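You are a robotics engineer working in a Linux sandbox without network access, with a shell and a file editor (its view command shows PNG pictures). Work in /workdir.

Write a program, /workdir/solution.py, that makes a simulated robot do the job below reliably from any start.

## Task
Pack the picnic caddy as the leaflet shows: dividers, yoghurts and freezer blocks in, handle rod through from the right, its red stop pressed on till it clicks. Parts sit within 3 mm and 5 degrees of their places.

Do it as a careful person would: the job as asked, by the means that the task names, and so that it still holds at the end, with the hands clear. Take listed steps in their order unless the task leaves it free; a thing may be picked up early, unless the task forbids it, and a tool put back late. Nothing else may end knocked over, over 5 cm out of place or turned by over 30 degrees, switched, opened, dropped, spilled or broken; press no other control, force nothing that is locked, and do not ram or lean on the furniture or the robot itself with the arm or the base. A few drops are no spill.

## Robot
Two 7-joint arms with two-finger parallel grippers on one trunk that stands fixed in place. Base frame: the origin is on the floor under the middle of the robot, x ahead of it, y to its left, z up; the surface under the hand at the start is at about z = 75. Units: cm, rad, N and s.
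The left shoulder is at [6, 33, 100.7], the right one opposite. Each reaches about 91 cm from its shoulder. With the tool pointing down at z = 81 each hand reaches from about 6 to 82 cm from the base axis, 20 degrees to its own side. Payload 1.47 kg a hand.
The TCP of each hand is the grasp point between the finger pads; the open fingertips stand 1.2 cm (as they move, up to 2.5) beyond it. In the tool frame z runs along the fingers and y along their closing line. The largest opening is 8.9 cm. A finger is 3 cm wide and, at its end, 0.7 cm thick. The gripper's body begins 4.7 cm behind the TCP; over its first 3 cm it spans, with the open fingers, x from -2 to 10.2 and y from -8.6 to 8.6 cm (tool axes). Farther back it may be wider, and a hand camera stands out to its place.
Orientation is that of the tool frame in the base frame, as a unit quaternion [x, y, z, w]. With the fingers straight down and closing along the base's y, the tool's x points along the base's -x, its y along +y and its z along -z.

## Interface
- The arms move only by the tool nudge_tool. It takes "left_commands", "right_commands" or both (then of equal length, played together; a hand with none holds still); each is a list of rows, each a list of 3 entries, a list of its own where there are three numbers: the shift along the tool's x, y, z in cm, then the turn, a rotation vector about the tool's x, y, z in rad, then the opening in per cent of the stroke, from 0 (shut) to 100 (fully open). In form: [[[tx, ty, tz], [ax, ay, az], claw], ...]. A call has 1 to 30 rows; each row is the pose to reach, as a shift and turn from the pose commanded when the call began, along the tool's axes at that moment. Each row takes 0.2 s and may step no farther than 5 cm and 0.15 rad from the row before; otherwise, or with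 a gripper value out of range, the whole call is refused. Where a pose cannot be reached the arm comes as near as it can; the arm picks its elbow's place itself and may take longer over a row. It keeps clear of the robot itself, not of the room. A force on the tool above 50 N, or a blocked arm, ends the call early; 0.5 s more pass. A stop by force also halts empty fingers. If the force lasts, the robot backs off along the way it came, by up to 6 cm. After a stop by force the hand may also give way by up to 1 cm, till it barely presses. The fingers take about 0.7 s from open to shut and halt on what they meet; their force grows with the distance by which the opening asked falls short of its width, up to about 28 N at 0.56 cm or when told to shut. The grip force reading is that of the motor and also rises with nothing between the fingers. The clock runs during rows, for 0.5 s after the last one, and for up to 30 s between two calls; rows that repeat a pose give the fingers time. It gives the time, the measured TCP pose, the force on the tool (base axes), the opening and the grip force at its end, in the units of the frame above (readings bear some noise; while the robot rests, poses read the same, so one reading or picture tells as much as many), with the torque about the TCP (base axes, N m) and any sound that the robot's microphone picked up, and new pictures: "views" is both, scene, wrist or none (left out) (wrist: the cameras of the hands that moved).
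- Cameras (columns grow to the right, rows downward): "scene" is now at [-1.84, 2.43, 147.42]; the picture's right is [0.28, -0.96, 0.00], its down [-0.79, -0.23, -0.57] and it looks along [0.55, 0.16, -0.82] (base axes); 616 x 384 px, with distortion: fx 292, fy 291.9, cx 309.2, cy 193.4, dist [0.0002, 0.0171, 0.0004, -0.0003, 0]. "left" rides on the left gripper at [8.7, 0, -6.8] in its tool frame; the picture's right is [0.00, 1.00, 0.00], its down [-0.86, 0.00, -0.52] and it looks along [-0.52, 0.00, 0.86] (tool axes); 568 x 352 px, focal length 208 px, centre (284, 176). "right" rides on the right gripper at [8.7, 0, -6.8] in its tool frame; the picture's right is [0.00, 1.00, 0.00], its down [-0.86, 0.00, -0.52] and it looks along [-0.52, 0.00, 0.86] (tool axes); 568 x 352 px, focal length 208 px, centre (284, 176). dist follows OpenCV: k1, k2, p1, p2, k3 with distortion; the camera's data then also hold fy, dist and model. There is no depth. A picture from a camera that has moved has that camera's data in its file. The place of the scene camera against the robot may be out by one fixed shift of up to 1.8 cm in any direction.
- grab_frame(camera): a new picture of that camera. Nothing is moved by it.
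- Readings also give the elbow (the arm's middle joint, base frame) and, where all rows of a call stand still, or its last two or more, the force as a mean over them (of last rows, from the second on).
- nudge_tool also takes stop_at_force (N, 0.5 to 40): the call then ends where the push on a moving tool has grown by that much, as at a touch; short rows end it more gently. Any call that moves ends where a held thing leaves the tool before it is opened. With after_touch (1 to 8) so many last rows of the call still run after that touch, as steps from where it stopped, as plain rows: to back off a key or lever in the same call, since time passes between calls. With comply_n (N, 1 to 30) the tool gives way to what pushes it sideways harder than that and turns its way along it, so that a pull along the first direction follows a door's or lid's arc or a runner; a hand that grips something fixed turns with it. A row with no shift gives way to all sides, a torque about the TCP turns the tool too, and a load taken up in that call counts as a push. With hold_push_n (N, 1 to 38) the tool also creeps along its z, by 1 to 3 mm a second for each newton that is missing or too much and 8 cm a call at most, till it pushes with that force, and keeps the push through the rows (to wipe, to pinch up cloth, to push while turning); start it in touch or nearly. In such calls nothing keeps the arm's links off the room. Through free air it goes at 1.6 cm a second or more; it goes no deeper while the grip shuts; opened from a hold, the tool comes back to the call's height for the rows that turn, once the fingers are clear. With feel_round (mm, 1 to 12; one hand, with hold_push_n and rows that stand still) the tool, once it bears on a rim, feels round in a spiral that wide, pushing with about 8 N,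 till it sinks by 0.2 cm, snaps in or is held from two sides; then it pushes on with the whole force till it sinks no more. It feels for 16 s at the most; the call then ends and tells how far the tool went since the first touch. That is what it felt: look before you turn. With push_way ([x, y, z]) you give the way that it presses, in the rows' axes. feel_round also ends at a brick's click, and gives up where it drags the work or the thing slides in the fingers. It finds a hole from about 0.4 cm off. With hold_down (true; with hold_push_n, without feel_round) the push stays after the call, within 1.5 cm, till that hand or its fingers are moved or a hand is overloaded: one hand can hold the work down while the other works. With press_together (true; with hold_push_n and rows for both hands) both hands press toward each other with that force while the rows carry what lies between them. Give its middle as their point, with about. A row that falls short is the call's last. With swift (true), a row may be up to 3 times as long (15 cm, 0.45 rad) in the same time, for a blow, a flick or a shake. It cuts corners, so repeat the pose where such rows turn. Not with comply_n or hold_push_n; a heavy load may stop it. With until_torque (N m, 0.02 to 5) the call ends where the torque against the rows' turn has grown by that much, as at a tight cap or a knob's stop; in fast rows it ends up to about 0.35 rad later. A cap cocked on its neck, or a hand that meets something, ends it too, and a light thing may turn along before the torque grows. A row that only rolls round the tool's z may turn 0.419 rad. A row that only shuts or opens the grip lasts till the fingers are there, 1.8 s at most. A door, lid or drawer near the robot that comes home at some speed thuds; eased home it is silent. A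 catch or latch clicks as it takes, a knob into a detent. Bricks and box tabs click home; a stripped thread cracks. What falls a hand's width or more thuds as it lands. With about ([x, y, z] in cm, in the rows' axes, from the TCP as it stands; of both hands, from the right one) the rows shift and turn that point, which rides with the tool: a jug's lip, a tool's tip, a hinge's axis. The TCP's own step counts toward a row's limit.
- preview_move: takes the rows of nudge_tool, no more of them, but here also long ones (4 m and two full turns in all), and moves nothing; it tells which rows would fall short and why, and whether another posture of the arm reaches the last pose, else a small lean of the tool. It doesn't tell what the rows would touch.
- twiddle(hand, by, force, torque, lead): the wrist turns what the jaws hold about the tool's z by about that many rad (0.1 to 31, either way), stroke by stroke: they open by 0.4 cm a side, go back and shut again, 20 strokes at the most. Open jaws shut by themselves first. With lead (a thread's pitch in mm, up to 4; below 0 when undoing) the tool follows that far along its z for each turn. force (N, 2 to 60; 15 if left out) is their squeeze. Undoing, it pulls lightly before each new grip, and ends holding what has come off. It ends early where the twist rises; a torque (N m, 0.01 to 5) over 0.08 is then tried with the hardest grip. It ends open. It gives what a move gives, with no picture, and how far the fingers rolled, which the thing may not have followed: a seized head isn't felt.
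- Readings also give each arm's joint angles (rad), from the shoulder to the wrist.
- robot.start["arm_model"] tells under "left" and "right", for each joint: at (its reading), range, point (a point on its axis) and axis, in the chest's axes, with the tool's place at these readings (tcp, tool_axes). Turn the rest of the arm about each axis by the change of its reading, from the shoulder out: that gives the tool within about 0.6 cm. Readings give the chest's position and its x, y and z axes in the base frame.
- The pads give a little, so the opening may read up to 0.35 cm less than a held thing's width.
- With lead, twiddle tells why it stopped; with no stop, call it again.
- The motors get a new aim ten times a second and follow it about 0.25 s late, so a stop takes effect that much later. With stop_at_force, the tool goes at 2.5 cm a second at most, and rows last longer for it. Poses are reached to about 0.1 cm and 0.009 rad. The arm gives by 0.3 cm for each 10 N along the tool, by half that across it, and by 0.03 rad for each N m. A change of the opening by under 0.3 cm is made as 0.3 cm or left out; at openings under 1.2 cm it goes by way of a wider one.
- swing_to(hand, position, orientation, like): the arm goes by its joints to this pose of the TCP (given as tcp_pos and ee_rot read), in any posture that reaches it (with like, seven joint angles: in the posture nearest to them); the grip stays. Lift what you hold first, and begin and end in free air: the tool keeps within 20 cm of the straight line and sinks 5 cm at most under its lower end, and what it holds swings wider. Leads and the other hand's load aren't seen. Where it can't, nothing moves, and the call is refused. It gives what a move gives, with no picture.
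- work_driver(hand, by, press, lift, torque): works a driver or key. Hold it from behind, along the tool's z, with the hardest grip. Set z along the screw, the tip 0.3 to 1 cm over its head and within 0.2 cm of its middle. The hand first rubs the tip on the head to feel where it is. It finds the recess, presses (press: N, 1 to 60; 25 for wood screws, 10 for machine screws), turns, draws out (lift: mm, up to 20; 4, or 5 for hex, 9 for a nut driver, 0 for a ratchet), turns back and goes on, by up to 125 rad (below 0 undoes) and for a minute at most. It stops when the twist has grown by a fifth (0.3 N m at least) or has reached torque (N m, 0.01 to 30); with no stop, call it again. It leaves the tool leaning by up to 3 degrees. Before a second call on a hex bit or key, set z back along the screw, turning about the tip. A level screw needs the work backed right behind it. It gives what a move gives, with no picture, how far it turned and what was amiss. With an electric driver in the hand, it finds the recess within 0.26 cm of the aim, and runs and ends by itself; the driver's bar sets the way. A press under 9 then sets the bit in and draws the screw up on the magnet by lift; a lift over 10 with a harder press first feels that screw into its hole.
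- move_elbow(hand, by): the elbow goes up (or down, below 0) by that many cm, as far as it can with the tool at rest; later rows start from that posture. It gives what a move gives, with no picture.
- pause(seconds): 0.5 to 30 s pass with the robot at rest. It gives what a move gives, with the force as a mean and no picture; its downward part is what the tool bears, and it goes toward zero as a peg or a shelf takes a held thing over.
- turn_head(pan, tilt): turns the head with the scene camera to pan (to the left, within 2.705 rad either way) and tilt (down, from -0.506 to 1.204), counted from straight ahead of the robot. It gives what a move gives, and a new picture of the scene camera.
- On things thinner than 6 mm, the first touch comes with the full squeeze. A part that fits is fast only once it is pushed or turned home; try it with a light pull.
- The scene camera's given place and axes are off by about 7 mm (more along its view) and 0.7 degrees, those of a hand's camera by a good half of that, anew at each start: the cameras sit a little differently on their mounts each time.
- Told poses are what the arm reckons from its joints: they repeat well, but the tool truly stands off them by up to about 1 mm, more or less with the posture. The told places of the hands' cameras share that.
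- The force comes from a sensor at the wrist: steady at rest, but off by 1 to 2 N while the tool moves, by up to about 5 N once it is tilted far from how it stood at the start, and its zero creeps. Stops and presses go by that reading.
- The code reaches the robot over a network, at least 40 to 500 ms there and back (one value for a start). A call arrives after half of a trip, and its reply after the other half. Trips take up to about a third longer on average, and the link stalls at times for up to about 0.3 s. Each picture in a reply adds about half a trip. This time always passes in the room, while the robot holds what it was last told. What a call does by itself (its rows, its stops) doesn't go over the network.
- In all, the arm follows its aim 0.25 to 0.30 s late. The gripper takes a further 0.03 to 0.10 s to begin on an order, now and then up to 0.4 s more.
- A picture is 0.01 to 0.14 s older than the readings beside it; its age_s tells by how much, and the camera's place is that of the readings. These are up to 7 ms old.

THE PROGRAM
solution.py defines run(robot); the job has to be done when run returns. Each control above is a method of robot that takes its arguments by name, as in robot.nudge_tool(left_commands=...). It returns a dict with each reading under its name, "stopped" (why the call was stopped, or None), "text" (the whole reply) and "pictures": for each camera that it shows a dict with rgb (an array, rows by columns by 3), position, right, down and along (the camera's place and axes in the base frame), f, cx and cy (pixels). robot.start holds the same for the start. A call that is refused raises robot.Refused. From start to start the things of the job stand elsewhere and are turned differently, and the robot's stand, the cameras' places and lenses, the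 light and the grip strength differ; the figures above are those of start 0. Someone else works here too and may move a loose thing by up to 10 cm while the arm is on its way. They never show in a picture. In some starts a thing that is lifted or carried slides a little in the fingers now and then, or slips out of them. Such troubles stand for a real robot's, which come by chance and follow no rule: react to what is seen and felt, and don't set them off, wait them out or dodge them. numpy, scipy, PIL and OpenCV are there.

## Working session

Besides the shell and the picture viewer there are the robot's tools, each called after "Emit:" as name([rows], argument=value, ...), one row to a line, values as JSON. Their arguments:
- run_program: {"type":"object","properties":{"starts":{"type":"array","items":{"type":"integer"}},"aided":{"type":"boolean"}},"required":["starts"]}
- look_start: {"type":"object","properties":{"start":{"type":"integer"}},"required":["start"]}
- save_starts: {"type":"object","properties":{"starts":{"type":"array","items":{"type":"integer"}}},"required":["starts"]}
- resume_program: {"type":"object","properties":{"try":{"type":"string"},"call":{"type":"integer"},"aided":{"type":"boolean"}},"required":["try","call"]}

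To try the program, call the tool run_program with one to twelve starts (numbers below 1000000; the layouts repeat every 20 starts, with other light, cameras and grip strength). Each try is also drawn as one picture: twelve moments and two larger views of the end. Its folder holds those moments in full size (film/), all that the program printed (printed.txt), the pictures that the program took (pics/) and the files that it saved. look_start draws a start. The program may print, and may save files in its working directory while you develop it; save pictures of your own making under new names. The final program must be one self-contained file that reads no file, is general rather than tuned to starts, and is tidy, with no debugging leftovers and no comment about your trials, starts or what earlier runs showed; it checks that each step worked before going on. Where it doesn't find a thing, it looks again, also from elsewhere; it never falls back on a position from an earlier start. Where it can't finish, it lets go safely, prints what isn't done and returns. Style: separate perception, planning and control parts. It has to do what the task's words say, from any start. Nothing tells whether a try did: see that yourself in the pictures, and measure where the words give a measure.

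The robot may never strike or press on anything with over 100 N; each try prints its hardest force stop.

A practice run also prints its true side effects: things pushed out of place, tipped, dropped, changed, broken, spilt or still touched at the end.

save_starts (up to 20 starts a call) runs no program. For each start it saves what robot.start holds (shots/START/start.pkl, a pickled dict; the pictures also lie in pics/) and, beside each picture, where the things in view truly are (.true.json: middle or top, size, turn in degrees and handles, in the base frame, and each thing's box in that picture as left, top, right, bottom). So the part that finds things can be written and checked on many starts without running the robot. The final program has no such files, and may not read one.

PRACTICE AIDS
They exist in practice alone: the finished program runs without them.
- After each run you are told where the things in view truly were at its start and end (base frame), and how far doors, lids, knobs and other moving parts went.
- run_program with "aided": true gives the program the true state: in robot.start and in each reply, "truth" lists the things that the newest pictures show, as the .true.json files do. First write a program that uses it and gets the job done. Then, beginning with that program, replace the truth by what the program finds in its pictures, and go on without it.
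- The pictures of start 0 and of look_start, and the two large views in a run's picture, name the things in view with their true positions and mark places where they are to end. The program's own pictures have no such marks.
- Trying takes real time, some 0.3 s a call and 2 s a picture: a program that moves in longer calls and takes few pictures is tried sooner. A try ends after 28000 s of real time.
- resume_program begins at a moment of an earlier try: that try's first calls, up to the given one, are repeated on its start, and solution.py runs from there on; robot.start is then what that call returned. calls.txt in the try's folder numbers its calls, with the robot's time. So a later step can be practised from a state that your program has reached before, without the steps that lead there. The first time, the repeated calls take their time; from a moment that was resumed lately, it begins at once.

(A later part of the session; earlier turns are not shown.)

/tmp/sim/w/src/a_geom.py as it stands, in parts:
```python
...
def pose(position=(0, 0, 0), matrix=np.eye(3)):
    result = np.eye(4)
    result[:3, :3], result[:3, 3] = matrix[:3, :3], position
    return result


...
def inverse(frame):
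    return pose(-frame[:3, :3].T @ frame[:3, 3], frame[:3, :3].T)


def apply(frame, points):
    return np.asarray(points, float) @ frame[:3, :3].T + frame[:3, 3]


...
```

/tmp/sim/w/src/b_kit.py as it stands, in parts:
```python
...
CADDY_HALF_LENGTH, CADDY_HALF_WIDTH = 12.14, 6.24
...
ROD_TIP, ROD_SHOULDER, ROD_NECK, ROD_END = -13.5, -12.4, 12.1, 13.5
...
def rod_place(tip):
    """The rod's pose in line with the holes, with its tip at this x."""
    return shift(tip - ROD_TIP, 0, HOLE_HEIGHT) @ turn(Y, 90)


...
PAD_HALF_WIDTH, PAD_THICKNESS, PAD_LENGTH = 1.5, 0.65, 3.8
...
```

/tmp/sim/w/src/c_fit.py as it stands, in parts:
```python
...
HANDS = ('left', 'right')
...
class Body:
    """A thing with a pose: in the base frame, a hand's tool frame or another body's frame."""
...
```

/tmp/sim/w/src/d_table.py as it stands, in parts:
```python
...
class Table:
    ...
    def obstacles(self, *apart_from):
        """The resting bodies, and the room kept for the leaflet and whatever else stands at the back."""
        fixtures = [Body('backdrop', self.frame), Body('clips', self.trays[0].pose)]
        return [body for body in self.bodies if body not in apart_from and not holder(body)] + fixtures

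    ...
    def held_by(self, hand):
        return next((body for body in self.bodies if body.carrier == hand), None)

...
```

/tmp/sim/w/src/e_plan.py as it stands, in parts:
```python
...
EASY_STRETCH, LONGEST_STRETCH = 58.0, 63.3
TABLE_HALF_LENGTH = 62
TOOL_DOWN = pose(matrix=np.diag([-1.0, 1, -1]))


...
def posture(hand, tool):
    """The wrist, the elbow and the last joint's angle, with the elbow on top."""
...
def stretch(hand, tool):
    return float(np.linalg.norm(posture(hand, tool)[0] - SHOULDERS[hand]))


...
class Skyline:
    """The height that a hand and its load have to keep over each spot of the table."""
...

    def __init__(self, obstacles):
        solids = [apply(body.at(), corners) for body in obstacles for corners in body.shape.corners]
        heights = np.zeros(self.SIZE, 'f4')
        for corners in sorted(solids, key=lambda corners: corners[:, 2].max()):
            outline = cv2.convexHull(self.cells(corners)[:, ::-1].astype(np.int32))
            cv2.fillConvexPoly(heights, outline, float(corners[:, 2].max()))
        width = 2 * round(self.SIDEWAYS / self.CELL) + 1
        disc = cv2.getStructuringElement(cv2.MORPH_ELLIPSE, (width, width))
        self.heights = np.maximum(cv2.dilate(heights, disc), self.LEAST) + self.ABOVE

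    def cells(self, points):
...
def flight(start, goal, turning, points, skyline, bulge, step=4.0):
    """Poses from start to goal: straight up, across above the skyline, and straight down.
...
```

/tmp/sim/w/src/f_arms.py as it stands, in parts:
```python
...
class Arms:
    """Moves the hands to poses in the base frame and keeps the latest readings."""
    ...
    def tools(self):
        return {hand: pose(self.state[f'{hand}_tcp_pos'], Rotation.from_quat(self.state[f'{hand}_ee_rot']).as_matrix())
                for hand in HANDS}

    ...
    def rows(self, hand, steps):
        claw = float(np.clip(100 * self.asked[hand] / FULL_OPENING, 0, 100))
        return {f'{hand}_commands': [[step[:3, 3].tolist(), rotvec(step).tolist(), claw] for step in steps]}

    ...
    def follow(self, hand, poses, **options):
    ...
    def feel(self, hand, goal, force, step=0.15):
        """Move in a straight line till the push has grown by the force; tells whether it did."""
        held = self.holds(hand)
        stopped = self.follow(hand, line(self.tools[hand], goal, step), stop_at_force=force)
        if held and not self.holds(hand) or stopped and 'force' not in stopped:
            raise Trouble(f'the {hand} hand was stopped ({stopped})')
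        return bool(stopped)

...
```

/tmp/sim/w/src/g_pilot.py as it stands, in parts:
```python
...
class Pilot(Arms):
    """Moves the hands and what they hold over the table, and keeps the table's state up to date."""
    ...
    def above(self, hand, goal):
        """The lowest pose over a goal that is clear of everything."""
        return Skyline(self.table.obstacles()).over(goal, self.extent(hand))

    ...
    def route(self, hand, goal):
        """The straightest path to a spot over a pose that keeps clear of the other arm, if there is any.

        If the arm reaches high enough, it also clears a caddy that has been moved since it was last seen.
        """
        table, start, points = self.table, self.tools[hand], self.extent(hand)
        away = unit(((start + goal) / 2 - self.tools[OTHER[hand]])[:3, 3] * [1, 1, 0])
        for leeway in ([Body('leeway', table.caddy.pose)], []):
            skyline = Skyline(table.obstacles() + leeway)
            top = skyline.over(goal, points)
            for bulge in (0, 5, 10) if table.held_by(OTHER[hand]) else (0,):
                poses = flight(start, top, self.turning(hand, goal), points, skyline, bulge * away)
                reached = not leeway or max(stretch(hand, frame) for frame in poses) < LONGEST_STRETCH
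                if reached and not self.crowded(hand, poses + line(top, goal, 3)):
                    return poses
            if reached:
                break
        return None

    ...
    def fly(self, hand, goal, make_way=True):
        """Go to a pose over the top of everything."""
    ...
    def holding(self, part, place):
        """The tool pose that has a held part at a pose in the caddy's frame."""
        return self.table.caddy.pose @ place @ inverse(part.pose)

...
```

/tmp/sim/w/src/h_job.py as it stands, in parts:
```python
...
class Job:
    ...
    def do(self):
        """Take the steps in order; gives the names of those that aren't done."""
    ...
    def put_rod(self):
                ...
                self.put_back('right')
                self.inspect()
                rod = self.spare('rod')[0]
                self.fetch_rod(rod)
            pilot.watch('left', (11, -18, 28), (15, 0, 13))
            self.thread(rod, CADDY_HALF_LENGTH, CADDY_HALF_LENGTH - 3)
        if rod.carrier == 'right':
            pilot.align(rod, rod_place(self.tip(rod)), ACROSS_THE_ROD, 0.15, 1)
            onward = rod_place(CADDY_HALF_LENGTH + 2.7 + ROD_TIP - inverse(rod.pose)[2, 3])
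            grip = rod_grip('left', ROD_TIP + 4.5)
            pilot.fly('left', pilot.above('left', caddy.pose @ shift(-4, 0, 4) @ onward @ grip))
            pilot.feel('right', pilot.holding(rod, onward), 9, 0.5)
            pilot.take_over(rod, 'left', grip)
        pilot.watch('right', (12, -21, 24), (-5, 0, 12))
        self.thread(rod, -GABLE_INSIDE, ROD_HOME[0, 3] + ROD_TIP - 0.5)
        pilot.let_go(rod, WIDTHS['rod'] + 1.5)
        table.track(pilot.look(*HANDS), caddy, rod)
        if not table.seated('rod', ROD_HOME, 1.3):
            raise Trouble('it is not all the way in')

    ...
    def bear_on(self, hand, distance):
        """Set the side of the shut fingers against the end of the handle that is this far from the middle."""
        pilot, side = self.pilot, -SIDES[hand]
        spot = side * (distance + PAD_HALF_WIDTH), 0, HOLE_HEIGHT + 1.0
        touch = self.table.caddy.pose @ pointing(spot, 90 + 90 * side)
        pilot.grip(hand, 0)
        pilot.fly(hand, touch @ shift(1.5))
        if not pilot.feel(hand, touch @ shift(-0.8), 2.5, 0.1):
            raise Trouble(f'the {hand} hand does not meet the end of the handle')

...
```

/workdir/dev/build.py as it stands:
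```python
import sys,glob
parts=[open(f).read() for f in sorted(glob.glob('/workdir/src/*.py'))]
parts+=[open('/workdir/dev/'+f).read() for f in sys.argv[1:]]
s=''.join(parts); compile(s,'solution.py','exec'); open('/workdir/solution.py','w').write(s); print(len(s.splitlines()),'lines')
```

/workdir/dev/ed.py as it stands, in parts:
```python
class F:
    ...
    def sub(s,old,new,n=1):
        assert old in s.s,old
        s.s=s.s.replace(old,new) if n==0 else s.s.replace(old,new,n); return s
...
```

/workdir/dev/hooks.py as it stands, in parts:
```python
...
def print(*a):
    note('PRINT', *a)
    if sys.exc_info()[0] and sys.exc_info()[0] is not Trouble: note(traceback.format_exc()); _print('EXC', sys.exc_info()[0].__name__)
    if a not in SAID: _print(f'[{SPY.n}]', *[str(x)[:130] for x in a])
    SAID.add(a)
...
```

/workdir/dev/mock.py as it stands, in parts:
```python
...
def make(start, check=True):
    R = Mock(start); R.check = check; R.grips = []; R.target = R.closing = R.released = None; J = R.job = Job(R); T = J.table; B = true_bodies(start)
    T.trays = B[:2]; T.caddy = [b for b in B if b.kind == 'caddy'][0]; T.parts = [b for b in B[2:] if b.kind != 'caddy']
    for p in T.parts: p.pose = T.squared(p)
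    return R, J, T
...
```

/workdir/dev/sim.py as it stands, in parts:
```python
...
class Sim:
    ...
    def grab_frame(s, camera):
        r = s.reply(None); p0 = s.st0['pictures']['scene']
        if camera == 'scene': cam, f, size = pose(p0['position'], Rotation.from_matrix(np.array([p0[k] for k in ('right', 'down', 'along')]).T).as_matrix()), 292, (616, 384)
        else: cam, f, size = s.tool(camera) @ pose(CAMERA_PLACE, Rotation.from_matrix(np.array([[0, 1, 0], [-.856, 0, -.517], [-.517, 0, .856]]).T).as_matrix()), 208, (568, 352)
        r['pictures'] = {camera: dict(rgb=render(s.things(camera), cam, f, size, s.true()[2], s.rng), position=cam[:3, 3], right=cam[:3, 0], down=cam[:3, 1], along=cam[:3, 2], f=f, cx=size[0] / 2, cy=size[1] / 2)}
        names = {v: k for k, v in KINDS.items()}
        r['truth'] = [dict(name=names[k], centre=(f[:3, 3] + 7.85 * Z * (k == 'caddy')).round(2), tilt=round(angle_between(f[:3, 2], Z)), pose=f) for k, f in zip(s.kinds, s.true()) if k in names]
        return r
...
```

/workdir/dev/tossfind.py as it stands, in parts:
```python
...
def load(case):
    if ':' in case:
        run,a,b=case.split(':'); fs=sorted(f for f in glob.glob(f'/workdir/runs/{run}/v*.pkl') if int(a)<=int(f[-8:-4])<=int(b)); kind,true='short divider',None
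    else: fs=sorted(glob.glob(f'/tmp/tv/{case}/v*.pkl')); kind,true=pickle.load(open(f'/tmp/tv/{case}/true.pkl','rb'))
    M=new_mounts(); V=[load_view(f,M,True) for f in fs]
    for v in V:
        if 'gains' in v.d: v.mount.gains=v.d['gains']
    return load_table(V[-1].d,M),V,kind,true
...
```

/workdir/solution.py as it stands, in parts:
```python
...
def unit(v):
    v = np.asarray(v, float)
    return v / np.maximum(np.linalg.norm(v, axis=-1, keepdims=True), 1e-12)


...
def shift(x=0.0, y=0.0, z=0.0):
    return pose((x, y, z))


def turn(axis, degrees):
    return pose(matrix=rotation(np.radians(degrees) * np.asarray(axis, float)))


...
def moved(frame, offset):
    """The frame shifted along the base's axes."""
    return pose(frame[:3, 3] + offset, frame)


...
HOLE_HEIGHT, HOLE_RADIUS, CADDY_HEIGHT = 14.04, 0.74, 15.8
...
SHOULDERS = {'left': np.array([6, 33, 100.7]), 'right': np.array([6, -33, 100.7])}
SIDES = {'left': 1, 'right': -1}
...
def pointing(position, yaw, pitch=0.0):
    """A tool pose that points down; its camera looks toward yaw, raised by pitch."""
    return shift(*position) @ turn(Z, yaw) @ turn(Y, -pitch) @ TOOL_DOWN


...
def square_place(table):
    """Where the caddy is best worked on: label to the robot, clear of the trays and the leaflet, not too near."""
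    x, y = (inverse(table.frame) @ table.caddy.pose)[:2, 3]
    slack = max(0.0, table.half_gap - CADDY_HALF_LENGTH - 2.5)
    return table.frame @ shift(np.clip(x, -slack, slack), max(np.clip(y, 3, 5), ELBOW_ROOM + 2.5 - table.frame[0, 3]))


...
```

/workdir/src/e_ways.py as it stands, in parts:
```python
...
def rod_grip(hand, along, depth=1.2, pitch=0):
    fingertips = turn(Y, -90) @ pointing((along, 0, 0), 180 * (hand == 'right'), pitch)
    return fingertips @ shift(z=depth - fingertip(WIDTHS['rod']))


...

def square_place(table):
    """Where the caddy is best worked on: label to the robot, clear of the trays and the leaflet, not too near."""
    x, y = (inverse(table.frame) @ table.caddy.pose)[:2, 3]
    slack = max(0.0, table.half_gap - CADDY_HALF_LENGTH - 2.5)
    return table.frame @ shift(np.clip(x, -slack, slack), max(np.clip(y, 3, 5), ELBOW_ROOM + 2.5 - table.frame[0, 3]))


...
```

```bash
cd /workdir && export OMP_NUM_THREADS=1 OPENBLAS_NUM_THREADS=1 && cat > dev/f1.py <<'EOF'
import sys
args = sys.argv[1:]; sys.argv = sys.argv[:1]
exec(open('/workdir/dev/mock.py').read())
_travel = Pilot.travel
def travel(s, hand, poses):
    if s.robot.step.endswith('block') and s.table.held_by(hand):
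        print('from', s.tools[hand][:3, 3].round(1), s.tools[hand][:3, 2].round(2), round(stretch(hand, s.tools[hand]), 1), 'caddy', s.table.caddy.pose[:3, 3].round(1))
        for f in poses: print('  ', f[:3, 3].round(1), f[:3, 2].round(2), round(stretch(hand, f), 1), round(posture(hand, f)[2]), 'bottom', round(apply(f @ s.table.held_by(hand).pose, -4.85 * Z)[2], 1))
        pickle.dump(poses, open('/tmp/flight.pkl', 'wb')); sys.exit()
    _travel(s, hand, poses)
Pilot.travel = travel
R, J, T = make(int(args[0]), False); J.do()
EOF
python dev/f1.py 1064; cat dev/t_peek.py; cat dev/who_moved.py | head -30; cat dev/t_far.py
```

```text
from [ 49.9 -21.1  86.1] [ 0.   -0.21 -0.98] 58.9 caddy [58.8 19.7 75. ]
   [ 49.9 -21.1  89.2] [ 0.   -0.21 -0.98] 59.4 -45 bottom 80.9
   [ 49.9 -21.1  92.2] [ 0.   -0.21 -0.98] 60.1 -44 bottom 84.0
   [ 49.9 -21.1  95.3] [ 0.   -0.21 -0.98] 60.9 -44 bottom 87.1
   [ 49.9 -21.1  95.3] [ 0.   -0.21 -0.98] 60.9 -44 bottom 87.1
   [ 50.9 -17.4  95.3] [ 0.   -0.21 -0.98] 59.0 -47 bottom 87.1
   [ 51.8 -13.8  95.3] [ 0.   -0.21 -0.98] 57.2 -50 bottom 87.1
   [ 52.8 -10.1  95.3] [ 0.   -0.21 -0.98] 55.7 -54 bottom 87.1
   [53.3 -8.3 96.6] [ 0.   -0.21 -0.98] 55.4 -55 bottom 88.4
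   [53.8 -6.4 98.6] [ 0.   -0.21 -0.98] 55.5 -57 bottom 90.4
   [ 54.3  -4.6 100.6] [ 0.   -0.21 -0.98] 55.7 -58 bottom 92.4
   [ 55.2  -1.  100.8] [ 0.   -0.21 -0.98] 54.8 -62 bottom 92.6
   [ 56.2   2.7 100.8] [ 0.   -0.21 -0.98] 54.0 -65 bottom 92.6
   [ 57.2   6.4 100.8] [ 0.   -0.21 -0.98] 53.5 -69 bottom 92.6
   [ 58.2  10.  100.8] [ 0.   -0.21 -0.98] 53.1 -73 bottom 92.6
   [ 59.1  13.7 100.8] [ 0.   -0.21 -0.98] 53.1 -77 bottom 92.6
   [ 60.1  17.4 100.8] [ 0.   -0.21 -0.98] 53.2 -81 bottom 92.6
   [ 61.1  21.  100.8] [ 0.   -0.21 -0.98] 53.6 -85 bottom 92.6
   [ 61.6  22.9 100.8] [ 0.   -0.21 -0.98] 53.9 -87 bottom 92.6
   [ 61.6  22.9 100.8] [ 0.   -0.21 -0.98] 53.9 -87 bottom 92.6
   [ 61.6  22.9 100.8] [ 0.   -0.21 -0.98] 53.9 -87 bottom 92.6

def run(robot):
    s = robot.start
    for h in HANDS: print(h, s[h + '_tcp_pos'], s[h + '_opening'], s[h + '_wrist_force'], s[h + '_elbow'], s[h + '_joint angles'])
    print(s.get('stopped'), s.get('heard'))
    seen = {}
    for c in ('scene', 'left', 'right'):
        for t in robot.grab_frame(camera=c).get('truth') or []:
            if any(k in t['name'] for k in ('stop', 'rod', 'picnic')): seen[t['name']] = t
    for t in seen.values(): print(t['name'], t['centre'], t['yaw'], t['tilt'])
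import glob, pickle, sys, json, numpy as np
n = 0
for dd in sorted(sum((glob.glob(f'/workdir/runs/{a}*') for a in sys.argv[1:]), [])):
    fs = sorted(glob.glob(dd + '/v*.pkl'))
    if len(fs) < 13: continue
    s = int(dd.split('start')[1]) % 20
    first = json.load(open(f'/workdir/shots/{s}/pics/000_scene.true.json'))['things']
    known = [(t['name'], np.array(t['centre'])) for t in first]; n += 1; said = set()
    for f in fs:
        d = pickle.load(open(f, 'rb'))
        for t in d.get('truth') or []:
            c = np.array(t['centre']); same = [np.linalg.norm(c - p) for nm, p in known if nm == t['name']]
            if not same: known.append((t['name'], c)); continue
            z0 = [p[2] for nm, p in known if nm == t['name']][0]
            if min(same) > 1 and abs(c[2] - z0) < 0.15 and (t['name'], tuple(c.round())) not in said:
                said.add((t['name'], tuple(c.round()))); known.append((t['name'], c)); print(dd[-11:], f[-8:-4], t['name'], c, round(min(same), 1))
print(n, 'runs')

square_place = lambda table: table.frame @ shift(0, -1.5)
_steps = Job.steps
Job.steps = lambda s: _steps(s)[:2]
```

```bash
cd /workdir && cat > dev/t_fl.py <<'EOF'

import pickle
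def run(robot):
    s = robot.start
    for h in HANDS: print(h, s[h + '_tcp_pos'], s[h + '_ee_rot'], s[h + '_opening'], s[h + '_wrist_force'], s[h + '_elbow'], s[h + '_joint angles'])
    print(s.get('stopped'), s.get('heard'))
    print([ln for ln in s['text'].splitlines() if not ln.startswith(('clock', 'left_', 'right_', 'chest', 'head'))])
    seen = {}
    for c in ('scene',):
        for t in robot.grab_frame(camera=c).get('truth') or []:
            if any(k in t['name'] for k in ('orange', 'block', 'picnic', 'tray')): print(t['name'], t['centre'], t['yaw'], t['tilt'])
EOF
python dev/build.py t_fl.py
```

```text
2787 lines
```

Emit:
resume_program(try="067_start1064", call=235, aided=true)

```text
start 1064: the program ran to its end; ended at 394 s after 1 calls; force stops 0; side effects: pc ice is still touched; picture: runs/069_start1064/film.png
truly, at the start (base frame, cm): wooden picnic caddy middle [58.8, 17.0, 82.8], turned -170.0 degrees; short divider middle [56.6, 64.2, 77.8], turned -89.0 degrees; short divider middle [57.0, 49.4, 77.8], turned -89.0 degrees; short divider middle [51.6, 64.1, 77.8], turned -89.0 degrees; long divider middle [61.6, 57.0, 77.8], turned -89.0 degrees; handle rod middle [46.4, 56.6, 77.0], turned -73.0 degrees; sealed grape yoghurt middle [59.1, 1.4, 80.3], turned -90.0 degrees; sealed grape yoghurt middle [59.1, -6.2, 80.3], turned -90.0 degrees; sealed grape yoghurt middle [59.1, -13.8, 80.3], turned -90.0 degrees; blue freezer block middle [59.1, -21.4, 80.2], turned -90.0 degrees; sealed orange yoghurt middle [49.9, 1.4, 80.3], turned -90.0 degrees; sealed orange yoghurt middle [49.9, -6.2, 80.3], turned -90.0 degrees; sealed orange yoghurt middle [49.9, -13.8, 80.3], turned -90.0 degrees; blue freezer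 block middle [49.9, -21.4, 80.2], turned -90.0 degrees; red end stop middle [51.6, 49.3, 76.3], turned -89.0 degrees; right caddy tray middle [54.5, -10.0, 75.6], turned -90.0 degrees
truly, at the end (base frame, cm): wooden picnic caddy middle [62.1, 32.6, 82.8], turned -82.0 degrees; short divider middle [62.0, 32.6, 78.1], turned 8.0 degrees; short divider middle [61.2, 38.3, 78.1], turned 8.0 degrees; short divider middle [62.9, 27.0, 78.1], turned 8.0 degrees; long divider middle [62.1, 32.6, 78.1], turned 98.0 degrees; handle rod middle [46.1, 58.1, 77.0], turned -111.0 degrees; sealed grape yoghurt middle [59.1, 1.3, 80.3], turned -90.0 degrees; sealed grape yoghurt middle [59.4, -6.2, 80.3], turned -91.0 degrees; sealed grape yoghurt middle [59.1, -13.9, 80.3], turned -90.0 degrees; blue freezer block middle [59.1, -21.5, 80.2], turned -90.0 degrees; sealed orange yoghurt middle [49.9, 8.4, 77.8], turned 90.0 degrees; sealed orange yoghurt middle [49.9, -2.0, 77.7], turned -90.0 degrees; sealed orange yoghurt middle [53.1, -9.0, 77.6], turned -28.0 degrees; blue freezer block middle [62.1, 19.2, 95.1], turned -90.0 degrees; red end stop middle [51.9, 51.4, 76.3], turned -84.0 degrees; caddy leaflet middle [85.5, 20.5, 88.3], turned -90.0 degrees
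left [62.16, 20.24, 100.77] [-0.702, 0.704, -0.075, -0.075] 4.41 [0.5, -2.4, -1.2] [20.61, 34.89, 126.59] [-0.326, 0.36, 0.572, 1.546, 0.019, 1.244, -1.367]
right [47.97, -34.98, 104.02] [0.879, 0.477, -0.002, -0.001] 8.89 [0.0, -0.1, -0.2] [5.9, -41.3, 129.3] [1.023, -0.353, -0.922, 2.028, -0.286, 1.346, -0.796]
None None
["left joints allow a turn about the tool's z of: [2.269, -4.538]"]
wooden picnic caddy [62.1, 32.6, 82.8] -82.0 0
blue freezer block [59.1, -21.5, 80.2] -90.0 0
sealed orange yoghurt [49.9, 8.4, 77.8] 90.0 96
sealed orange yoghurt [49.9, -2.0, 77.7] -90.0 88
sealed orange yoghurt [53.1, -9.0, 77.6] -28.0 88
blue freezer block [62.1, 19.2, 95.1] -90.0 12
```

```bash
cd /workdir && cat > dev/t_fl.py <<'EOF'

import pickle
np.set_printoptions(precision=2, suppress=True, linewidth=200)
def run(robot):
    s = robot.start
    for h in HANDS: print(h, s[h + '_tcp_pos'], s[h + '_ee_rot'], s[h + '_opening'], s[h + '_wrist_force'], s[h + '_elbow'], s[h + '_joint angles'])
    print(s.get('stopped'), s.get('heard'))
    pickle.dump({k: v for k, v in s.items() if k != 'pictures'}, open('state.pkl', 'wb'))
    def odd(r): return [ln for ln in r['text'].splitlines() if not ln.startswith(('clock', 'left_', 'right_', 'chest', 'head', 'left joints'))]
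    def things():
        print([(t['name'][-12:], t['centre'], t['tilt']) for t in robot.grab_frame(camera='scene').get('truth') or [] if any(k in t['name'] for k in ('orange', 'block', 'picnic'))])
    print(odd(s)); things()
    A = Arms(robot); A.asked['left'] = 0
    poses = pickle.load(open('/tmp/flight.pkl', 'rb'))
    o = A.tools['left']
    print(robot.preview_move(**A.rows('left', [inverse(o) @ f for f in poses]))['text'])
    for i in range(0, len(poses), 2):
        A.follow('left', poses[i:i + 2]); r = A.state
        print(i, poses[i:i + 2][-1][:3, 3], r['left_tcp_pos'], r['left_elbow'], r['left_joint angles'], r['clock'], odd(r))
    things()
EOF
cp /tmp/flight.pkl dev/flight.pkl; sed -i 's#/tmp/flight.pkl#/workdir/dev/flight.pkl#' dev/t_fl.py; python dev/build.py t_fl.py; sed -n 226,237p runs/067_start1064/calls.txt
```

```text
2796 lines
226 373.8 s nudge_tool
227 375.2 s nudge_tool
228 379.0 s nudge_tool
229 382.4 s nudge_tool
230 382.5 s grab_frame
231 383.6 s nudge_tool
232 386.6 s nudge_tool
233 387.9 s nudge_tool
234 389.5 s nudge_tool
235 394.0 s nudge_tool
236 397.0 s nudge_tool
237 397.0 s grab_frame
```

Emit:
resume_program(try="067_start1064", call=234, aided=true)

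```text
start 1064: the program ran to its end; ended at 401 s after 13 calls; force stops 0; side effects: none; picture: runs/070_start1064/film.png
truly, at the start (base frame, cm): wooden picnic caddy middle [58.8, 17.0, 82.8], turned -170.0 degrees; short divider middle [56.6, 64.2, 77.8], turned -89.0 degrees; short divider middle [57.0, 49.4, 77.8], turned -89.0 degrees; short divider middle [51.6, 64.1, 77.8], turned -89.0 degrees; long divider middle [61.6, 57.0, 77.8], turned -89.0 degrees; handle rod middle [46.4, 56.6, 77.0], turned -73.0 degrees; sealed grape yoghurt middle [59.1, 1.4, 80.3], turned -90.0 degrees; sealed grape yoghurt middle [59.1, -6.2, 80.3], turned -90.0 degrees; sealed grape yoghurt middle [59.1, -13.8, 80.3], turned -90.0 degrees; blue freezer block middle [59.1, -21.4, 80.2], turned -90.0 degrees; sealed orange yoghurt middle [49.9, 1.4, 80.3], turned -90.0 degrees; sealed orange yoghurt middle [49.9, -6.2, 80.3], turned -90.0 degrees; sealed orange yoghurt middle [49.9, -13.8, 80.3], turned -90.0 degrees; blue freezer block middle [49.9, -21.4, 80.2], turned -90.0 degrees; red end stop middle [51.6, 49.3, 76.3], turned -89.0 degrees; right caddy tray middle [54.5, -10.0, 75.6], turned -90.0 degrees
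truly, at the end (base frame, cm): wooden picnic caddy middle [59.4, 17.6, 82.8], turned -90.0 degrees; short divider middle [59.4, 17.6, 78.1], turned 0.0 degrees; short divider middle [59.4, 23.3, 78.1], turned 0.0 degrees; short divider middle [59.4, 11.9, 78.1], turned 0.0 degrees; long divider middle [59.4, 17.6, 78.1], turned 90.0 degrees; handle rod middle [46.4, 56.5, 77.0], turned -113.0 degrees; sealed grape yoghurt middle [59.1, 1.3, 80.3], turned -90.0 degrees; sealed grape yoghurt middle [59.1, -6.3, 80.3], turned -90.0 degrees; sealed grape yoghurt middle [59.1, -13.9, 80.3], turned -90.0 degrees; blue freezer block middle [59.1, -21.5, 80.2], turned -90.0 degrees; sealed orange yoghurt middle [49.9, 11.0, 77.3], turned -97.0 degrees; sealed orange yoghurt middle [49.9, 0.5, 77.9], turned -90.0 degrees; sealed orange yoghurt middle [49.9, -10.7, 77.7], turned -92.0 degrees; blue freezer block middle [56.7, 13.0, 82.5], turned -90.0 degrees; red end stop middle [51.6, 49.3, 76.3], turned -88.0 degrees; caddy leaflet middle [85.5, 20.5, 88.3], turned -90.0 degrees
left [49.85, -21.22, 86.26] [0.707, -0.7, 0.074, 0.071] 4.41 [0.0, -0.4, 0.7] [26.5, 18.6, 116.69] [0.506, 0.846, 0.538, 1.26, -0.321, 0.967, -0.546]
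right [47.99, -35.03, 104.01] [0.879, 0.477, -0.002, -0.001] 8.89 [-0.1, -0.1, 0.1] [5.9, -41.29, 129.31] [1.023, -0.353, -0.923, 2.028, -0.286, 1.346, -0.796]
None None
[]
[('picnic caddy', [59.3, 17.2, 82.8], 0), ('reezer block', [59.1, -21.5, 80.2], 0), ('ange yoghurt', [49.9, 1.4, 80.3], 0), ('ange yoghurt', [49.9, -6.3, 80.3], 0), ('ange yoghurt', [49.9, -13.9, 80.3], 0), ('reezer block', [49.9, -21.5, 80.2], 0)]
every row is in reach
0 [ 49.9  -21.11  92.24] [49.85, -21.05, 92.12] [25.69, 18.91, 118.0] [0.506, 0.796, 0.56, 1.173, -0.286, 1.105, -0.571] 390.7 []
2 [ 49.9  -21.11  95.32] [49.93, -21.13, 95.35] [25.22, 18.91, 118.51] [0.517, 0.775, 0.565, 1.115, -0.279, 1.169, -0.572] 391.7 []
4 [ 51.84 -13.78  95.32] [51.85, -13.73, 95.26] [24.81, 24.11, 122.01] [0.291, 0.625, 0.642, 1.386, -0.246, 1.084, -0.665] 392.8 []
6 [53.3  -8.28 96.58] [53.34, -8.3, 96.58] [23.68, 26.98, 123.9] [0.155, 0.531, 0.665, 1.491, -0.178, 1.086, -0.763] 393.9 []
8 [ 54.27  -4.62 100.58] [54.21, -4.69, 100.58] [22.1, 28.5, 125.31] [0.077, 0.449, 0.679, 1.485, -0.127, 1.166, -0.836] 394.9 []
10 [ 56.22   2.71 100.82] [56.25, 2.71, 100.87] [20.3, 30.9, 126.71] [-0.08, 0.358, 0.67, 1.583, -0.045, 1.161, -1.004] 396.0 []
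12 [ 58.16  10.04 100.82] [58.12, 10.06, 100.83] [19.32, 32.59, 127.31] [-0.204, 0.309, 0.639, 1.628, 0.01, 1.18, -1.161] 397.2 []
14 [ 60.1   17.37 100.82] [60.14, 17.13, 100.76] [19.2, 33.98, 127.41] [-0.302, 0.302, 0.597, 1.625, 0.033, 1.206, -1.306] 398.3 ['heard: thud', 'stopped in row 2 (left hand): the held thing left the tool; the commanded pose is now the measured one']
16 [ 61.56  22.87 100.82] [61.53, 22.86, 100.8] [19.5, 35.3, 127.11] [-0.37, 0.318, 0.559, 1.592, 0.042, 1.241, -1.407] 399.4 []
18 [ 61.56  22.87 100.82] [61.53, 22.84, 100.81] [19.49, 35.21, 127.2] [-0.37, 0.318, 0.559, 1.593, 0.042, 1.241, -1.407] 400.4 []
[('picnic caddy', [59.4, 17.6, 82.8], 0), ('reezer block', [59.1, -21.5, 80.2], 0), ('ange yoghurt', [49.9, 11.0, 77.3], 88), ('ange yoghurt', [49.9, 0.5, 77.9], 80), ('ange yoghurt', [49.9, -10.7, 77.7], 88), ('reezer block', [56.7, 13.0, 82.5], 60)]
```

```bash
cd /workdir && cp old/final_067.py solution.py && export OMP_NUM_THREADS=1 OPENBLAS_NUM_THREADS=1 && cat > dev/f2.py <<'EOF'
import sys
sys.argv = sys.argv[:1]
exec(open('/workdir/dev/mock.py').read())
for start in list(range(20)) + list(range(200, 240)) + [1064]:
    R, J, T = make(start, False); C = square_place(T)
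    def bear(hand, C, lean):
        side = -SIDES[hand]
        return C @ shift(z=HOLE_HEIGHT) @ turn(X, lean) @ pointing((side * 15.0, 0, 1.0), 90 + 90 * side)
    out = []
    for hand in HANDS:
        far = moved(C, 10 * unit((C[:3, 3] - SHOULDERS[hand]) * [1, 1, 0]))
        out.append(f"{hand[0]} {stretch(hand, bear(hand, C, 0)):.1f} up {stretch(hand, moved(bear(hand, C, 0), 5.5 * Z)):.1f} far " + ' '.join(f'{stretch(hand, bear(hand, far, a)):.1f}' for a in (0, 15, 30, 45)))
    if start < 20 or max(stretch(h, bear(h, C, 0)) for h in HANDS) > 56: print(start, C[:2, 3].round(), round(T.half_gap), *out)
EOF
python dev/f2.py; grep -n "def spun" -A8 src/*.py; grep -n "def fit" -A45 src/c_fit.py
```

```text
0 [44. 18.] 17 l 33.7 up 36.4 far 42.5 35.5 29.1 24.3 r 46.8 up 48.8 far 56.3 51.7 47.9 45.4
1 [44. 20.] 15 l 33.6 up 36.2 far 42.3 35.4 28.9 24.0 r 47.9 up 49.8 far 57.4 53.0 49.3 46.9
2 [58. 10.] 17 l 47.4 up 49.3 far 56.8 50.0 44.0 40.6 r 53.7 up 55.4 far 63.3 57.3 52.2 48.7
3 [49. 18.] 16 l 37.7 up 40.1 far 46.7 39.8 33.5 28.7 r 50.6 up 52.4 far 60.2 55.1 50.9 48.1
4 [59. 20.] 18 l 47.1 up 49.0 far 56.4 49.6 43.4 38.8 r 59.1 up 60.6 far 68.7 63.3 58.5 55.1
5 [43.  0.] 16 l 36.8 up 39.2 far 45.9 39.9 34.8 34.8 r 36.7 up 39.1 far 45.8 39.8 34.8 35.0
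6 [48.  1.] 16 l 40.1 up 42.3 far 49.3 43.1 37.8 37.2 r 41.1 up 43.3 far 50.3 44.2 39.0 38.8
7 [54. 11.] 15 l 43.4 up 45.5 far 52.6 45.8 39.8 36.0 r 50.4 up 52.2 far 59.9 54.2 49.4 46.2
8 [44. 11.] 17 l 34.3 up 36.9 far 43.2 36.4 30.3 26.6 r 42.5 up 44.6 far 51.9 46.8 42.6 40.0
9 [49. 20.] 15 l 37.9 up 40.2 far 46.9 39.9 33.6 28.8 r 51.6 up 53.4 far 61.2 56.2 52.0 49.2
10 [48.  0.] 18 l 40.5 up 42.8 far 49.8 43.6 38.3 37.9 r 41.0 up 43.2 far 50.2 44.1 38.8 38.4
11 [48. 27.] 18 l 38.1 up 40.5 far 47.1 40.2 34.0 29.6 r 55.5 up 57.1 far 65.1 60.7 56.9 54.3
12 [48.  8.] 17 l 38.7 up 41.0 far 47.8 41.1 35.2 31.9 r 44.5 up 46.6 far 53.9 48.4 43.7 40.8
13 [48.  5.] 16 l 39.4 up 41.7 far 48.6 42.1 36.5 34.2 r 43.1 up 45.2 far 52.4 46.6 41.7 38.3
14 [39.  7.] 16 l 30.9 up 33.8 far 39.7 33.3 27.7 26.0 r 37.1 up 39.5 far 46.3 41.1 36.8 34.4
15 [59. 11.] 17 l 48.1 up 50.0 far 57.4 50.7 44.7 41.1 r 54.8 up 56.4 far 64.3 58.4 53.3 49.8
16 [39. 15.] 16 l 29.4 up 32.4 far 37.9 31.1 24.7 20.5 r 42.2 up 44.3 far 51.6 47.0 43.3 41.0
17 [43.  6.] 16 l 34.2 up 36.8 far 43.2 36.9 31.4 29.9 r 39.6 up 41.9 far 48.9 43.2 38.5 37.5
18 [53. 15.] 17 l 42.4 up 44.5 far 51.6 44.7 38.5 34.0 r 52.0 up 53.7 far 61.5 56.1 51.6 48.5
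19 [48.  5.] 18 l 38.8 up 41.1 far 47.9 41.4 35.8 33.5 r 42.4 up 44.5 far 51.7 45.9 41.1 39.8
204 [59. 20.] 18 l 47.1 up 49.0 far 56.4 49.6 43.4 38.8 r 59.1 up 60.6 far 68.7 63.3 58.5 55.1
224 [59. 20.] 18 l 47.1 up 49.0 far 56.4 49.6 43.4 38.8 r 59.1 up 60.6 far 68.7 63.3 58.5 55.1
1064 [59. 20.] 18 l 47.1 up 49.0 far 56.4 49.6 43.4 38.8 r 59.1 up 60.6 far 68.7 63.3 58.5 55.1
src/a_geom.py:83:def spun(frame, toward):
src/a_geom.py-84-    """The frame turned about its z axis till its x axis points toward a direction, as nearly as it can."""
src/a_geom.py-85-    return frame @ turn(Z, heading(toward @ frame[:3, :3]))
src/a_geom.py-86-
src/a_geom.py-87-
src/a_geom.py-88-def heading(direction):
src/a_geom.py-89-    return float(np.degrees(np.arctan2(direction[1], direction[0])))
src/a_geom.py-90-
src/a_geom.py-91-
202:def fit(views, free, others=(), mounts=(), reaches=(4, 3, 2, 2, 1.5)):
203-    """Move bodies, and camera mounts, till the bodies' edges lie on those in the views.
204-
205-    free maps each body to how far it may be from its present pose, along and about its
206-    carrier's axes. Each body's support becomes the share of its outline that was found in place,
207-    or less where its colour is lacking.
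208-    """
209-    slots = ([(body, 'pose', body.stiffness(spread)) for body, spread in free.items()]
210-             + [(mount, 'error', np.diag(mount.spread ** -2)) for mount in mounts]
211-             + [(view, 'wobble', np.diag(VIEW_WOBBLE ** -2)) for view in views])
212-    index = {id(owner): np.arange(6 * i, 6 * i + 6) for i, (owner, _, _) in enumerate(slots)}
213-    for view in views:
214-        view.wobble = np.eye(4)
215-    origins = [np.eye(4) if field == 'error' else getattr(owner, field) for owner, field, _ in slots]
216-    stiffness = block_diag(*[block for _, _, block in slots])
217-    everything = list(dict.fromkeys([*free, *others]))
218-    for reach in reaches:
219-        traces = [Trace(view, body, [other for other in everything if other is not body])
220-                  for view in views for body in free]
221-        traces = [trace for trace in traces if len(trace.points) > 3]
222-        for trace in traces:
223-            trace.measure(reach)
224-        for scale in (0.6 * reach, 0.3 * reach, 0.25 * reach):
225-            strays = [inverse(origin) @ getattr(owner, field) for origin, (owner, field, _) in zip(origins, slots)]
226-            matrix = stiffness.copy()
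227-            vector = -stiffness @ np.concatenate([np.r_[stray[:3, 3], rotvec(stray)] for stray in strays])
228-            for trace in traces:
229-                residual, by_body, by_camera = trace.linearise()
230-                weight = trace.strength * np.where(trace.outline, 1.0, 0.4) / (1 + (residual / scale) ** 2)
231-                terms = [(trace.body, by_body), (trace.view, by_camera), (trace.view.mount, by_camera),
232-                         (trace.body.carrier, by_body @ adjoint(inverse(trace.body.pose)))]
233-                columns = np.concatenate([index[id(owner)] for owner, _ in terms if id(owner) in index])
234-                rates = np.hstack([rate for owner, rate in terms if id(owner) in index])
235-                matrix[np.ix_(columns, columns)] += rates.T @ (weight[:, None] * rates)
236-                vector[columns] += rates.T @ (weight * residual)
237-            for (owner, field, _), step in zip(slots, np.linalg.solve(matrix, vector).reshape(-1, 6)):
238-                setattr(owner, field, getattr(owner, field) @ pose(step[:3], rotation(step[3:])))
239-    for body in free:
240-        own = [trace for trace in traces if trace.body is body]
241-        body.tint, body.shown = tint(own), sum(trace.outline.sum() for trace in own) > 20
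242-        body.support = support(own) * min(1.0, 0.4 + 4 * body.tint)
243-    return traces
244-
245-
246-def runs_lengthwise(shape, tangents):
247-    return np.abs(tangents[:, np.argmax(shape.high - shape.low)]) > 0.8
```

```bash
cd /workdir && export OMP_NUM_THREADS=1 OPENBLAS_NUM_THREADS=1 && python - <<'EOF'
import sys; sys.path.insert(0,'dev')
from ed import F
with F('src/e_plan.py') as f:
    f.sub('''    def __init__(self, obstacles):
        solids = [apply''', '''    def __init__(self, obstacles, extra=0.0):
        solids = [apply''')
    f.sub('self.LEAST) + self.ABOVE\n', 'self.LEAST) + self.ABOVE + extra\n')
    f.sub('TABLE_HALF_LENGTH = 62\n', 'TABLE_HALF_LENGTH = 62\nSLIDE_ROOM = 2.2\n')
with F('src/g_pilot.py') as f:
    f.sub('''        If the arm reaches high enough, it also clears a caddy that has been moved since it was last seen.
''', '''        If the arm reaches high enough, it allows for a load that slides down in the fingers, and for a caddy
        that has been moved since it was last seen.
''')
    f.sub('''        for leeway in ([Body('leeway', table.caddy.pose)], []):
            skyline = Skyline(table.obstacles() + leeway)
''', '''        for extra, leeway in ((SLIDE_ROOM, [Body('leeway', table.caddy.pose)]), (SLIDE_ROOM, []), (0, [])):
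            skyline = Skyline(table.obstacles() + leeway, extra * bool(table.held_by(hand)))
''')
    f.sub('reached = not leeway or max', 'reached = not extra or max')
with F('src/e_ways.py') as f:
    f.sub('''def square_place(table):''', '''def first_in_reach(hand, tools):
    """The first of some poses that the arm can come down to, or else the last."""
    return next((tool for tool in tools if stretch(hand, moved(tool, 5 * Z)) < LONGEST_STRETCH - 1), tools[-1])


def plan_feeding(table, rod):
    """The pose up to which the right hand feeds the rod in: as near to the gable as it reaches."""
    grip = inverse(rod.pose)
    tips = CADDY_HALF_LENGTH + np.linspace(2.7, 10, 4) + ROD_TIP - grip[2, 3]
    return first_in_reach('right', [table.caddy.pose @ rod_place(tip) @ grip for tip in tips])


def plan_backing(table, hand, distance):
    """The pose with the side of the shut fingers on the handle's line, this far from the middle.

    It leans about that line toward the robot, if the arm needs that.
    """
    side, axis = -SIDES[hand], table.caddy.pose @ shift(z=HOLE_HEIGHT)
    upright = pointing((side * (distance + PAD_HALF_WIDTH), 0, 1.0), 90 + 90 * side)
    return first_in_reach(hand, [axis @ turn(X, lean) @ upright for lean in range(0, 60, 10)])


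def square_place(table):''')
with F('src/h_job.py') as f:
    f.sub('''            onward = rod_place(CADDY_HALF_LENGTH + 2.7 + ROD_TIP - inverse(rod.pose)[2, 3])
            grip = rod_grip('left', ROD_TIP + 4.5)
            pilot.fly('left', pilot.above('left', caddy.pose @ shift(-4, 0, 4) @ onward @ grip))
            pilot.feel('right', pilot.holding(rod, onward), 9, 0.5)
''', '''            onward, grip = plan_feeding(table, rod), rod_grip('left', ROD_TIP + 4.5)
            pilot.fly('left', pilot.above('left', moved(onward @ rod.pose @ grip, 4 * (Z - caddy.pose[:3, 0]))))
            pilot.feel('right', onward, 9, 0.5)
''')
    f.sub('''        pilot, side = self.pilot, -SIDES[hand]
        spot = side * (distance + PAD_HALF_WIDTH), 0, HOLE_HEIGHT + 1.0
        touch = self.table.caddy.pose @ pointing(spot, 90 + 90 * side)
''', '''        pilot, touch = self.pilot, plan_backing(self.table, hand, distance)
''')
EOF
python dev/build.py && python dev/f1.py 1064 && cp /tmp/flight.pkl dev/flight.pkl && sed -i 's/for i in range(0, len(poses), 2):/for i in (0,):/; s/poses\[i:i + 2\]/poses/g' dev/t_fl.py && python dev/build.py t_fl.py; sed -n 555,640p runs/067_start1064/calls.txt | awk '{printf "%s:%s%s ", $1, $2, substr($4,1,1)}'
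```

```text
2797 lines
from [ 49.9 -21.1  86.1] [ 0.   -0.21 -0.98] 58.9 caddy [58.8 19.7 75. ]
   [ 49.9 -21.1  89.9] [ 0.   -0.21 -0.98] 59.5 -44 bottom 81.7
   [ 49.9 -21.1  93.7] [ 0.   -0.21 -0.98] 60.4 -44 bottom 85.5
   [ 49.9 -21.1  97.5] [ 0.   -0.21 -0.98] 61.5 -43 bottom 89.3
   [ 49.9 -21.1  97.5] [ 0.   -0.21 -0.98] 61.5 -43 bottom 89.3
   [ 50.8 -17.6  97.5] [ 0.   -0.21 -0.98] 59.7 -46 bottom 89.3
   [ 51.8 -14.1  97.5] [ 0.   -0.21 -0.98] 58.1 -49 bottom 89.3
   [ 52.7 -10.6  97.5] [ 0.   -0.21 -0.98] 56.6 -53 bottom 89.3
   [53.6 -7.  99. ] [ 0.   -0.21 -0.98] 55.8 -56 bottom 90.8
   [ 54.1  -5.3 101. ] [ 0.   -0.21 -0.98] 56.1 -57 bottom 92.8
   [ 55.   -1.8 103. ] [ 0.   -0.21 -0.98] 56.0 -60 bottom 94.8
   [ 56.    1.8 103. ] [ 0.   -0.21 -0.98] 55.2 -64 bottom 94.8
   [ 56.9   5.3 103. ] [ 0.   -0.21 -0.98] 54.6 -68 bottom 94.8
   [ 57.8   8.8 103. ] [ 0.   -0.21 -0.98] 54.2 -71 bottom 94.8
   [ 58.8  12.3 103. ] [ 0.   -0.21 -0.98] 54.1 -75 bottom 94.8
   [ 59.7  15.8 103. ] [ 0.   -0.21 -0.98] 54.1 -79 bottom 94.8
   [ 60.6  19.4 103. ] [ 0.   -0.21 -0.98] 54.4 -82 bottom 94.8
   [ 61.6  22.9 103. ] [ 0.   -0.21 -0.98] 54.9 -86 bottom 94.8
   [ 61.6  22.9 103. ] [ 0.   -0.21 -0.98] 54.9 -86 bottom 94.8
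   [ 61.6  22.9 103. ] [ 0.   -0.21 -0.98] 54.9 -86 bottom 94.8
2817 lines
555:1212.1g 556:1212.2g 557:1212.3g 558:1216.1n 559:1216.2g 560:1220.0n 561:1220.1g 562:1224.4n 563:1224.4g 564:1228.7n 565:1228.7g 566:1251.4n 567:1255.0n 568:1259.0n 569:1262.8n 570:1262.9g 571:1264.0n 572:1266.0n 573:1267.3n 574:1268.9n 575:1273.6n 576:1275.0n 577:1278.8n 578:1281.2n 579:1281.3g 580:1281.4g 581:1282.5n 582:1284.7n 583:1286.0n 584:1287.6n 585:1289.0n 586:1291.0n 587:1293.6n 588:1296.0n 589:1296.1g 590:1299.9n 591:1300.0g 592:1304.2n 593:1304.3g 594:1308.6n 595:1308.6g 596:1313.0n 597:1313.1g 598:1313.2g 599:1315.5n 600:1315.5g 601:1315.6g 602:1317.9n 603:1318.0g 604:1318.1g 605:1320.4n 606:1320.5g 607:1320.6g 608:1322.2n 609:1327.1n 610:1327.2g 611:1327.3g 612:1331.5n 613:1334.7n 614:1337.9n 615:1340.2n 616:1341.4n 617:1342.4n 618:1344.8n 619:1346.2n 620:1346.3g 621:1346.4g 622:1347.5n 623:1349.5n 624:1350.9n 625:1352.2n 626:1353.2n 627:1353.3g 628:1353.4g 629:1353.5g 630:1357.7n 631:1357.8g 632:1357.9g 633:1366.3n 634:1366.3g 635:1366.5g 636:1368.9n 637:1368.9g 638:1369.0g 639:1374.8n 640:1376.4n 
```

Emit:
resume_program(try="067_start1064", call=234, aided=true)

```text
start 1064: the program ran to its end; ended at 394 s after 4 calls; force stops 0; side effects: pc ice is still touched; picture: runs/071_start1064/film.png
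truly, at the start (base frame, cm): wooden picnic caddy middle [58.8, 17.0, 82.8], turned -170.0 degrees; short divider middle [56.6, 64.2, 77.8], turned -89.0 degrees; short divider middle [57.0, 49.4, 77.8], turned -89.0 degrees; short divider middle [51.6, 64.1, 77.8], turned -89.0 degrees; long divider middle [61.6, 57.0, 77.8], turned -89.0 degrees; handle rod middle [46.4, 56.6, 77.0], turned -73.0 degrees; sealed grape yoghurt middle [59.1, 1.4, 80.3], turned -90.0 degrees; sealed grape yoghurt middle [59.1, -6.2, 80.3], turned -90.0 degrees; sealed grape yoghurt middle [59.1, -13.8, 80.3], turned -90.0 degrees; blue freezer block middle [59.1, -21.4, 80.2], turned -90.0 degrees; sealed orange yoghurt middle [49.9, 1.4, 80.3], turned -90.0 degrees; sealed orange yoghurt middle [49.9, -6.2, 80.3], turned -90.0 degrees; sealed orange yoghurt middle [49.9, -13.8, 80.3], turned -90.0 degrees; blue freezer block middle [49.9, -21.4, 80.2], turned -90.0 degrees; red end stop middle [51.6, 49.3, 76.3], turned -89.0 degrees; right caddy tray middle [54.5, -10.0, 75.6], turned -90.0 degrees
truly, at the end (base frame, cm): wooden picnic caddy middle [59.3, 17.2, 82.8], turned -90.0 degrees; short divider middle [59.3, 17.2, 78.1], turned 0.0 degrees; short divider middle [59.3, 22.9, 78.1], turned 0.0 degrees; short divider middle [59.2, 11.5, 78.1], turned 0.0 degrees; long divider middle [59.3, 17.2, 78.1], turned 90.0 degrees; handle rod middle [46.4, 56.5, 77.0], turned -113.0 degrees; sealed grape yoghurt middle [59.1, 1.3, 80.3], turned -90.0 degrees; sealed grape yoghurt middle [59.1, -6.3, 80.3], turned -90.0 degrees; sealed grape yoghurt middle [59.1, -13.9, 80.3], turned -90.0 degrees; blue freezer block middle [59.1, -21.5, 80.2], turned -90.0 degrees; sealed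 orange yoghurt middle [49.9, 1.4, 80.3], turned -90.0 degrees; sealed orange yoghurt middle [49.9, -6.3, 80.3], turned -90.0 degrees; sealed orange yoghurt middle [49.9, -13.9, 80.3], turned -90.0 degrees; blue freezer block middle [61.6, 22.6, 96.8], turned -89.0 degrees; red end stop middle [51.6, 49.3, 76.3], turned -88.0 degrees; caddy leaflet middle [85.5, 20.5, 88.3], turned -90.0 degrees
left [49.85, -21.22, 86.26] [0.707, -0.7, 0.074, 0.071] 4.41 [0.0, -0.4, 0.7] [26.5, 18.6, 116.69] [0.506, 0.846, 0.538, 1.26, -0.321, 0.967, -0.546]
right [47.99, -35.03, 104.01] [0.879, 0.477, -0.002, -0.001] 8.89 [-0.1, -0.1, 0.1] [5.9, -41.29, 129.31] [1.023, -0.353, -0.923, 2.028, -0.286, 1.346, -0.796]
None None
[]
[('picnic caddy', [59.3, 17.2, 82.8], 0), ('reezer block', [59.1, -21.5, 80.2], 0), ('ange yoghurt', [49.9, 1.4, 80.3], 0), ('ange yoghurt', [49.9, -6.3, 80.3], 0), ('ange yoghurt', [49.9, -13.9, 80.3], 0), ('reezer block', [49.9, -21.5, 80.2], 0)]
every row is in reach
0 [ 61.56  22.87 103.02] [61.6, 22.93, 102.8] [19.42, 35.11, 127.19] [-0.356, 0.314, 0.545, 1.536, 0.047, 1.299, -1.403] 394.1 []
[('picnic caddy', [59.3, 17.2, 82.8], 0), ('reezer block', [59.1, -21.5, 80.2], 0), ('ange yoghurt', [49.9, 1.4, 80.3], 0), ('ange yoghurt', [49.9, -6.3, 80.3], 0), ('ange yoghurt', [49.9, -13.9, 80.3], 0), ('reezer block', [61.6, 22.6, 96.8], 0)]
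```

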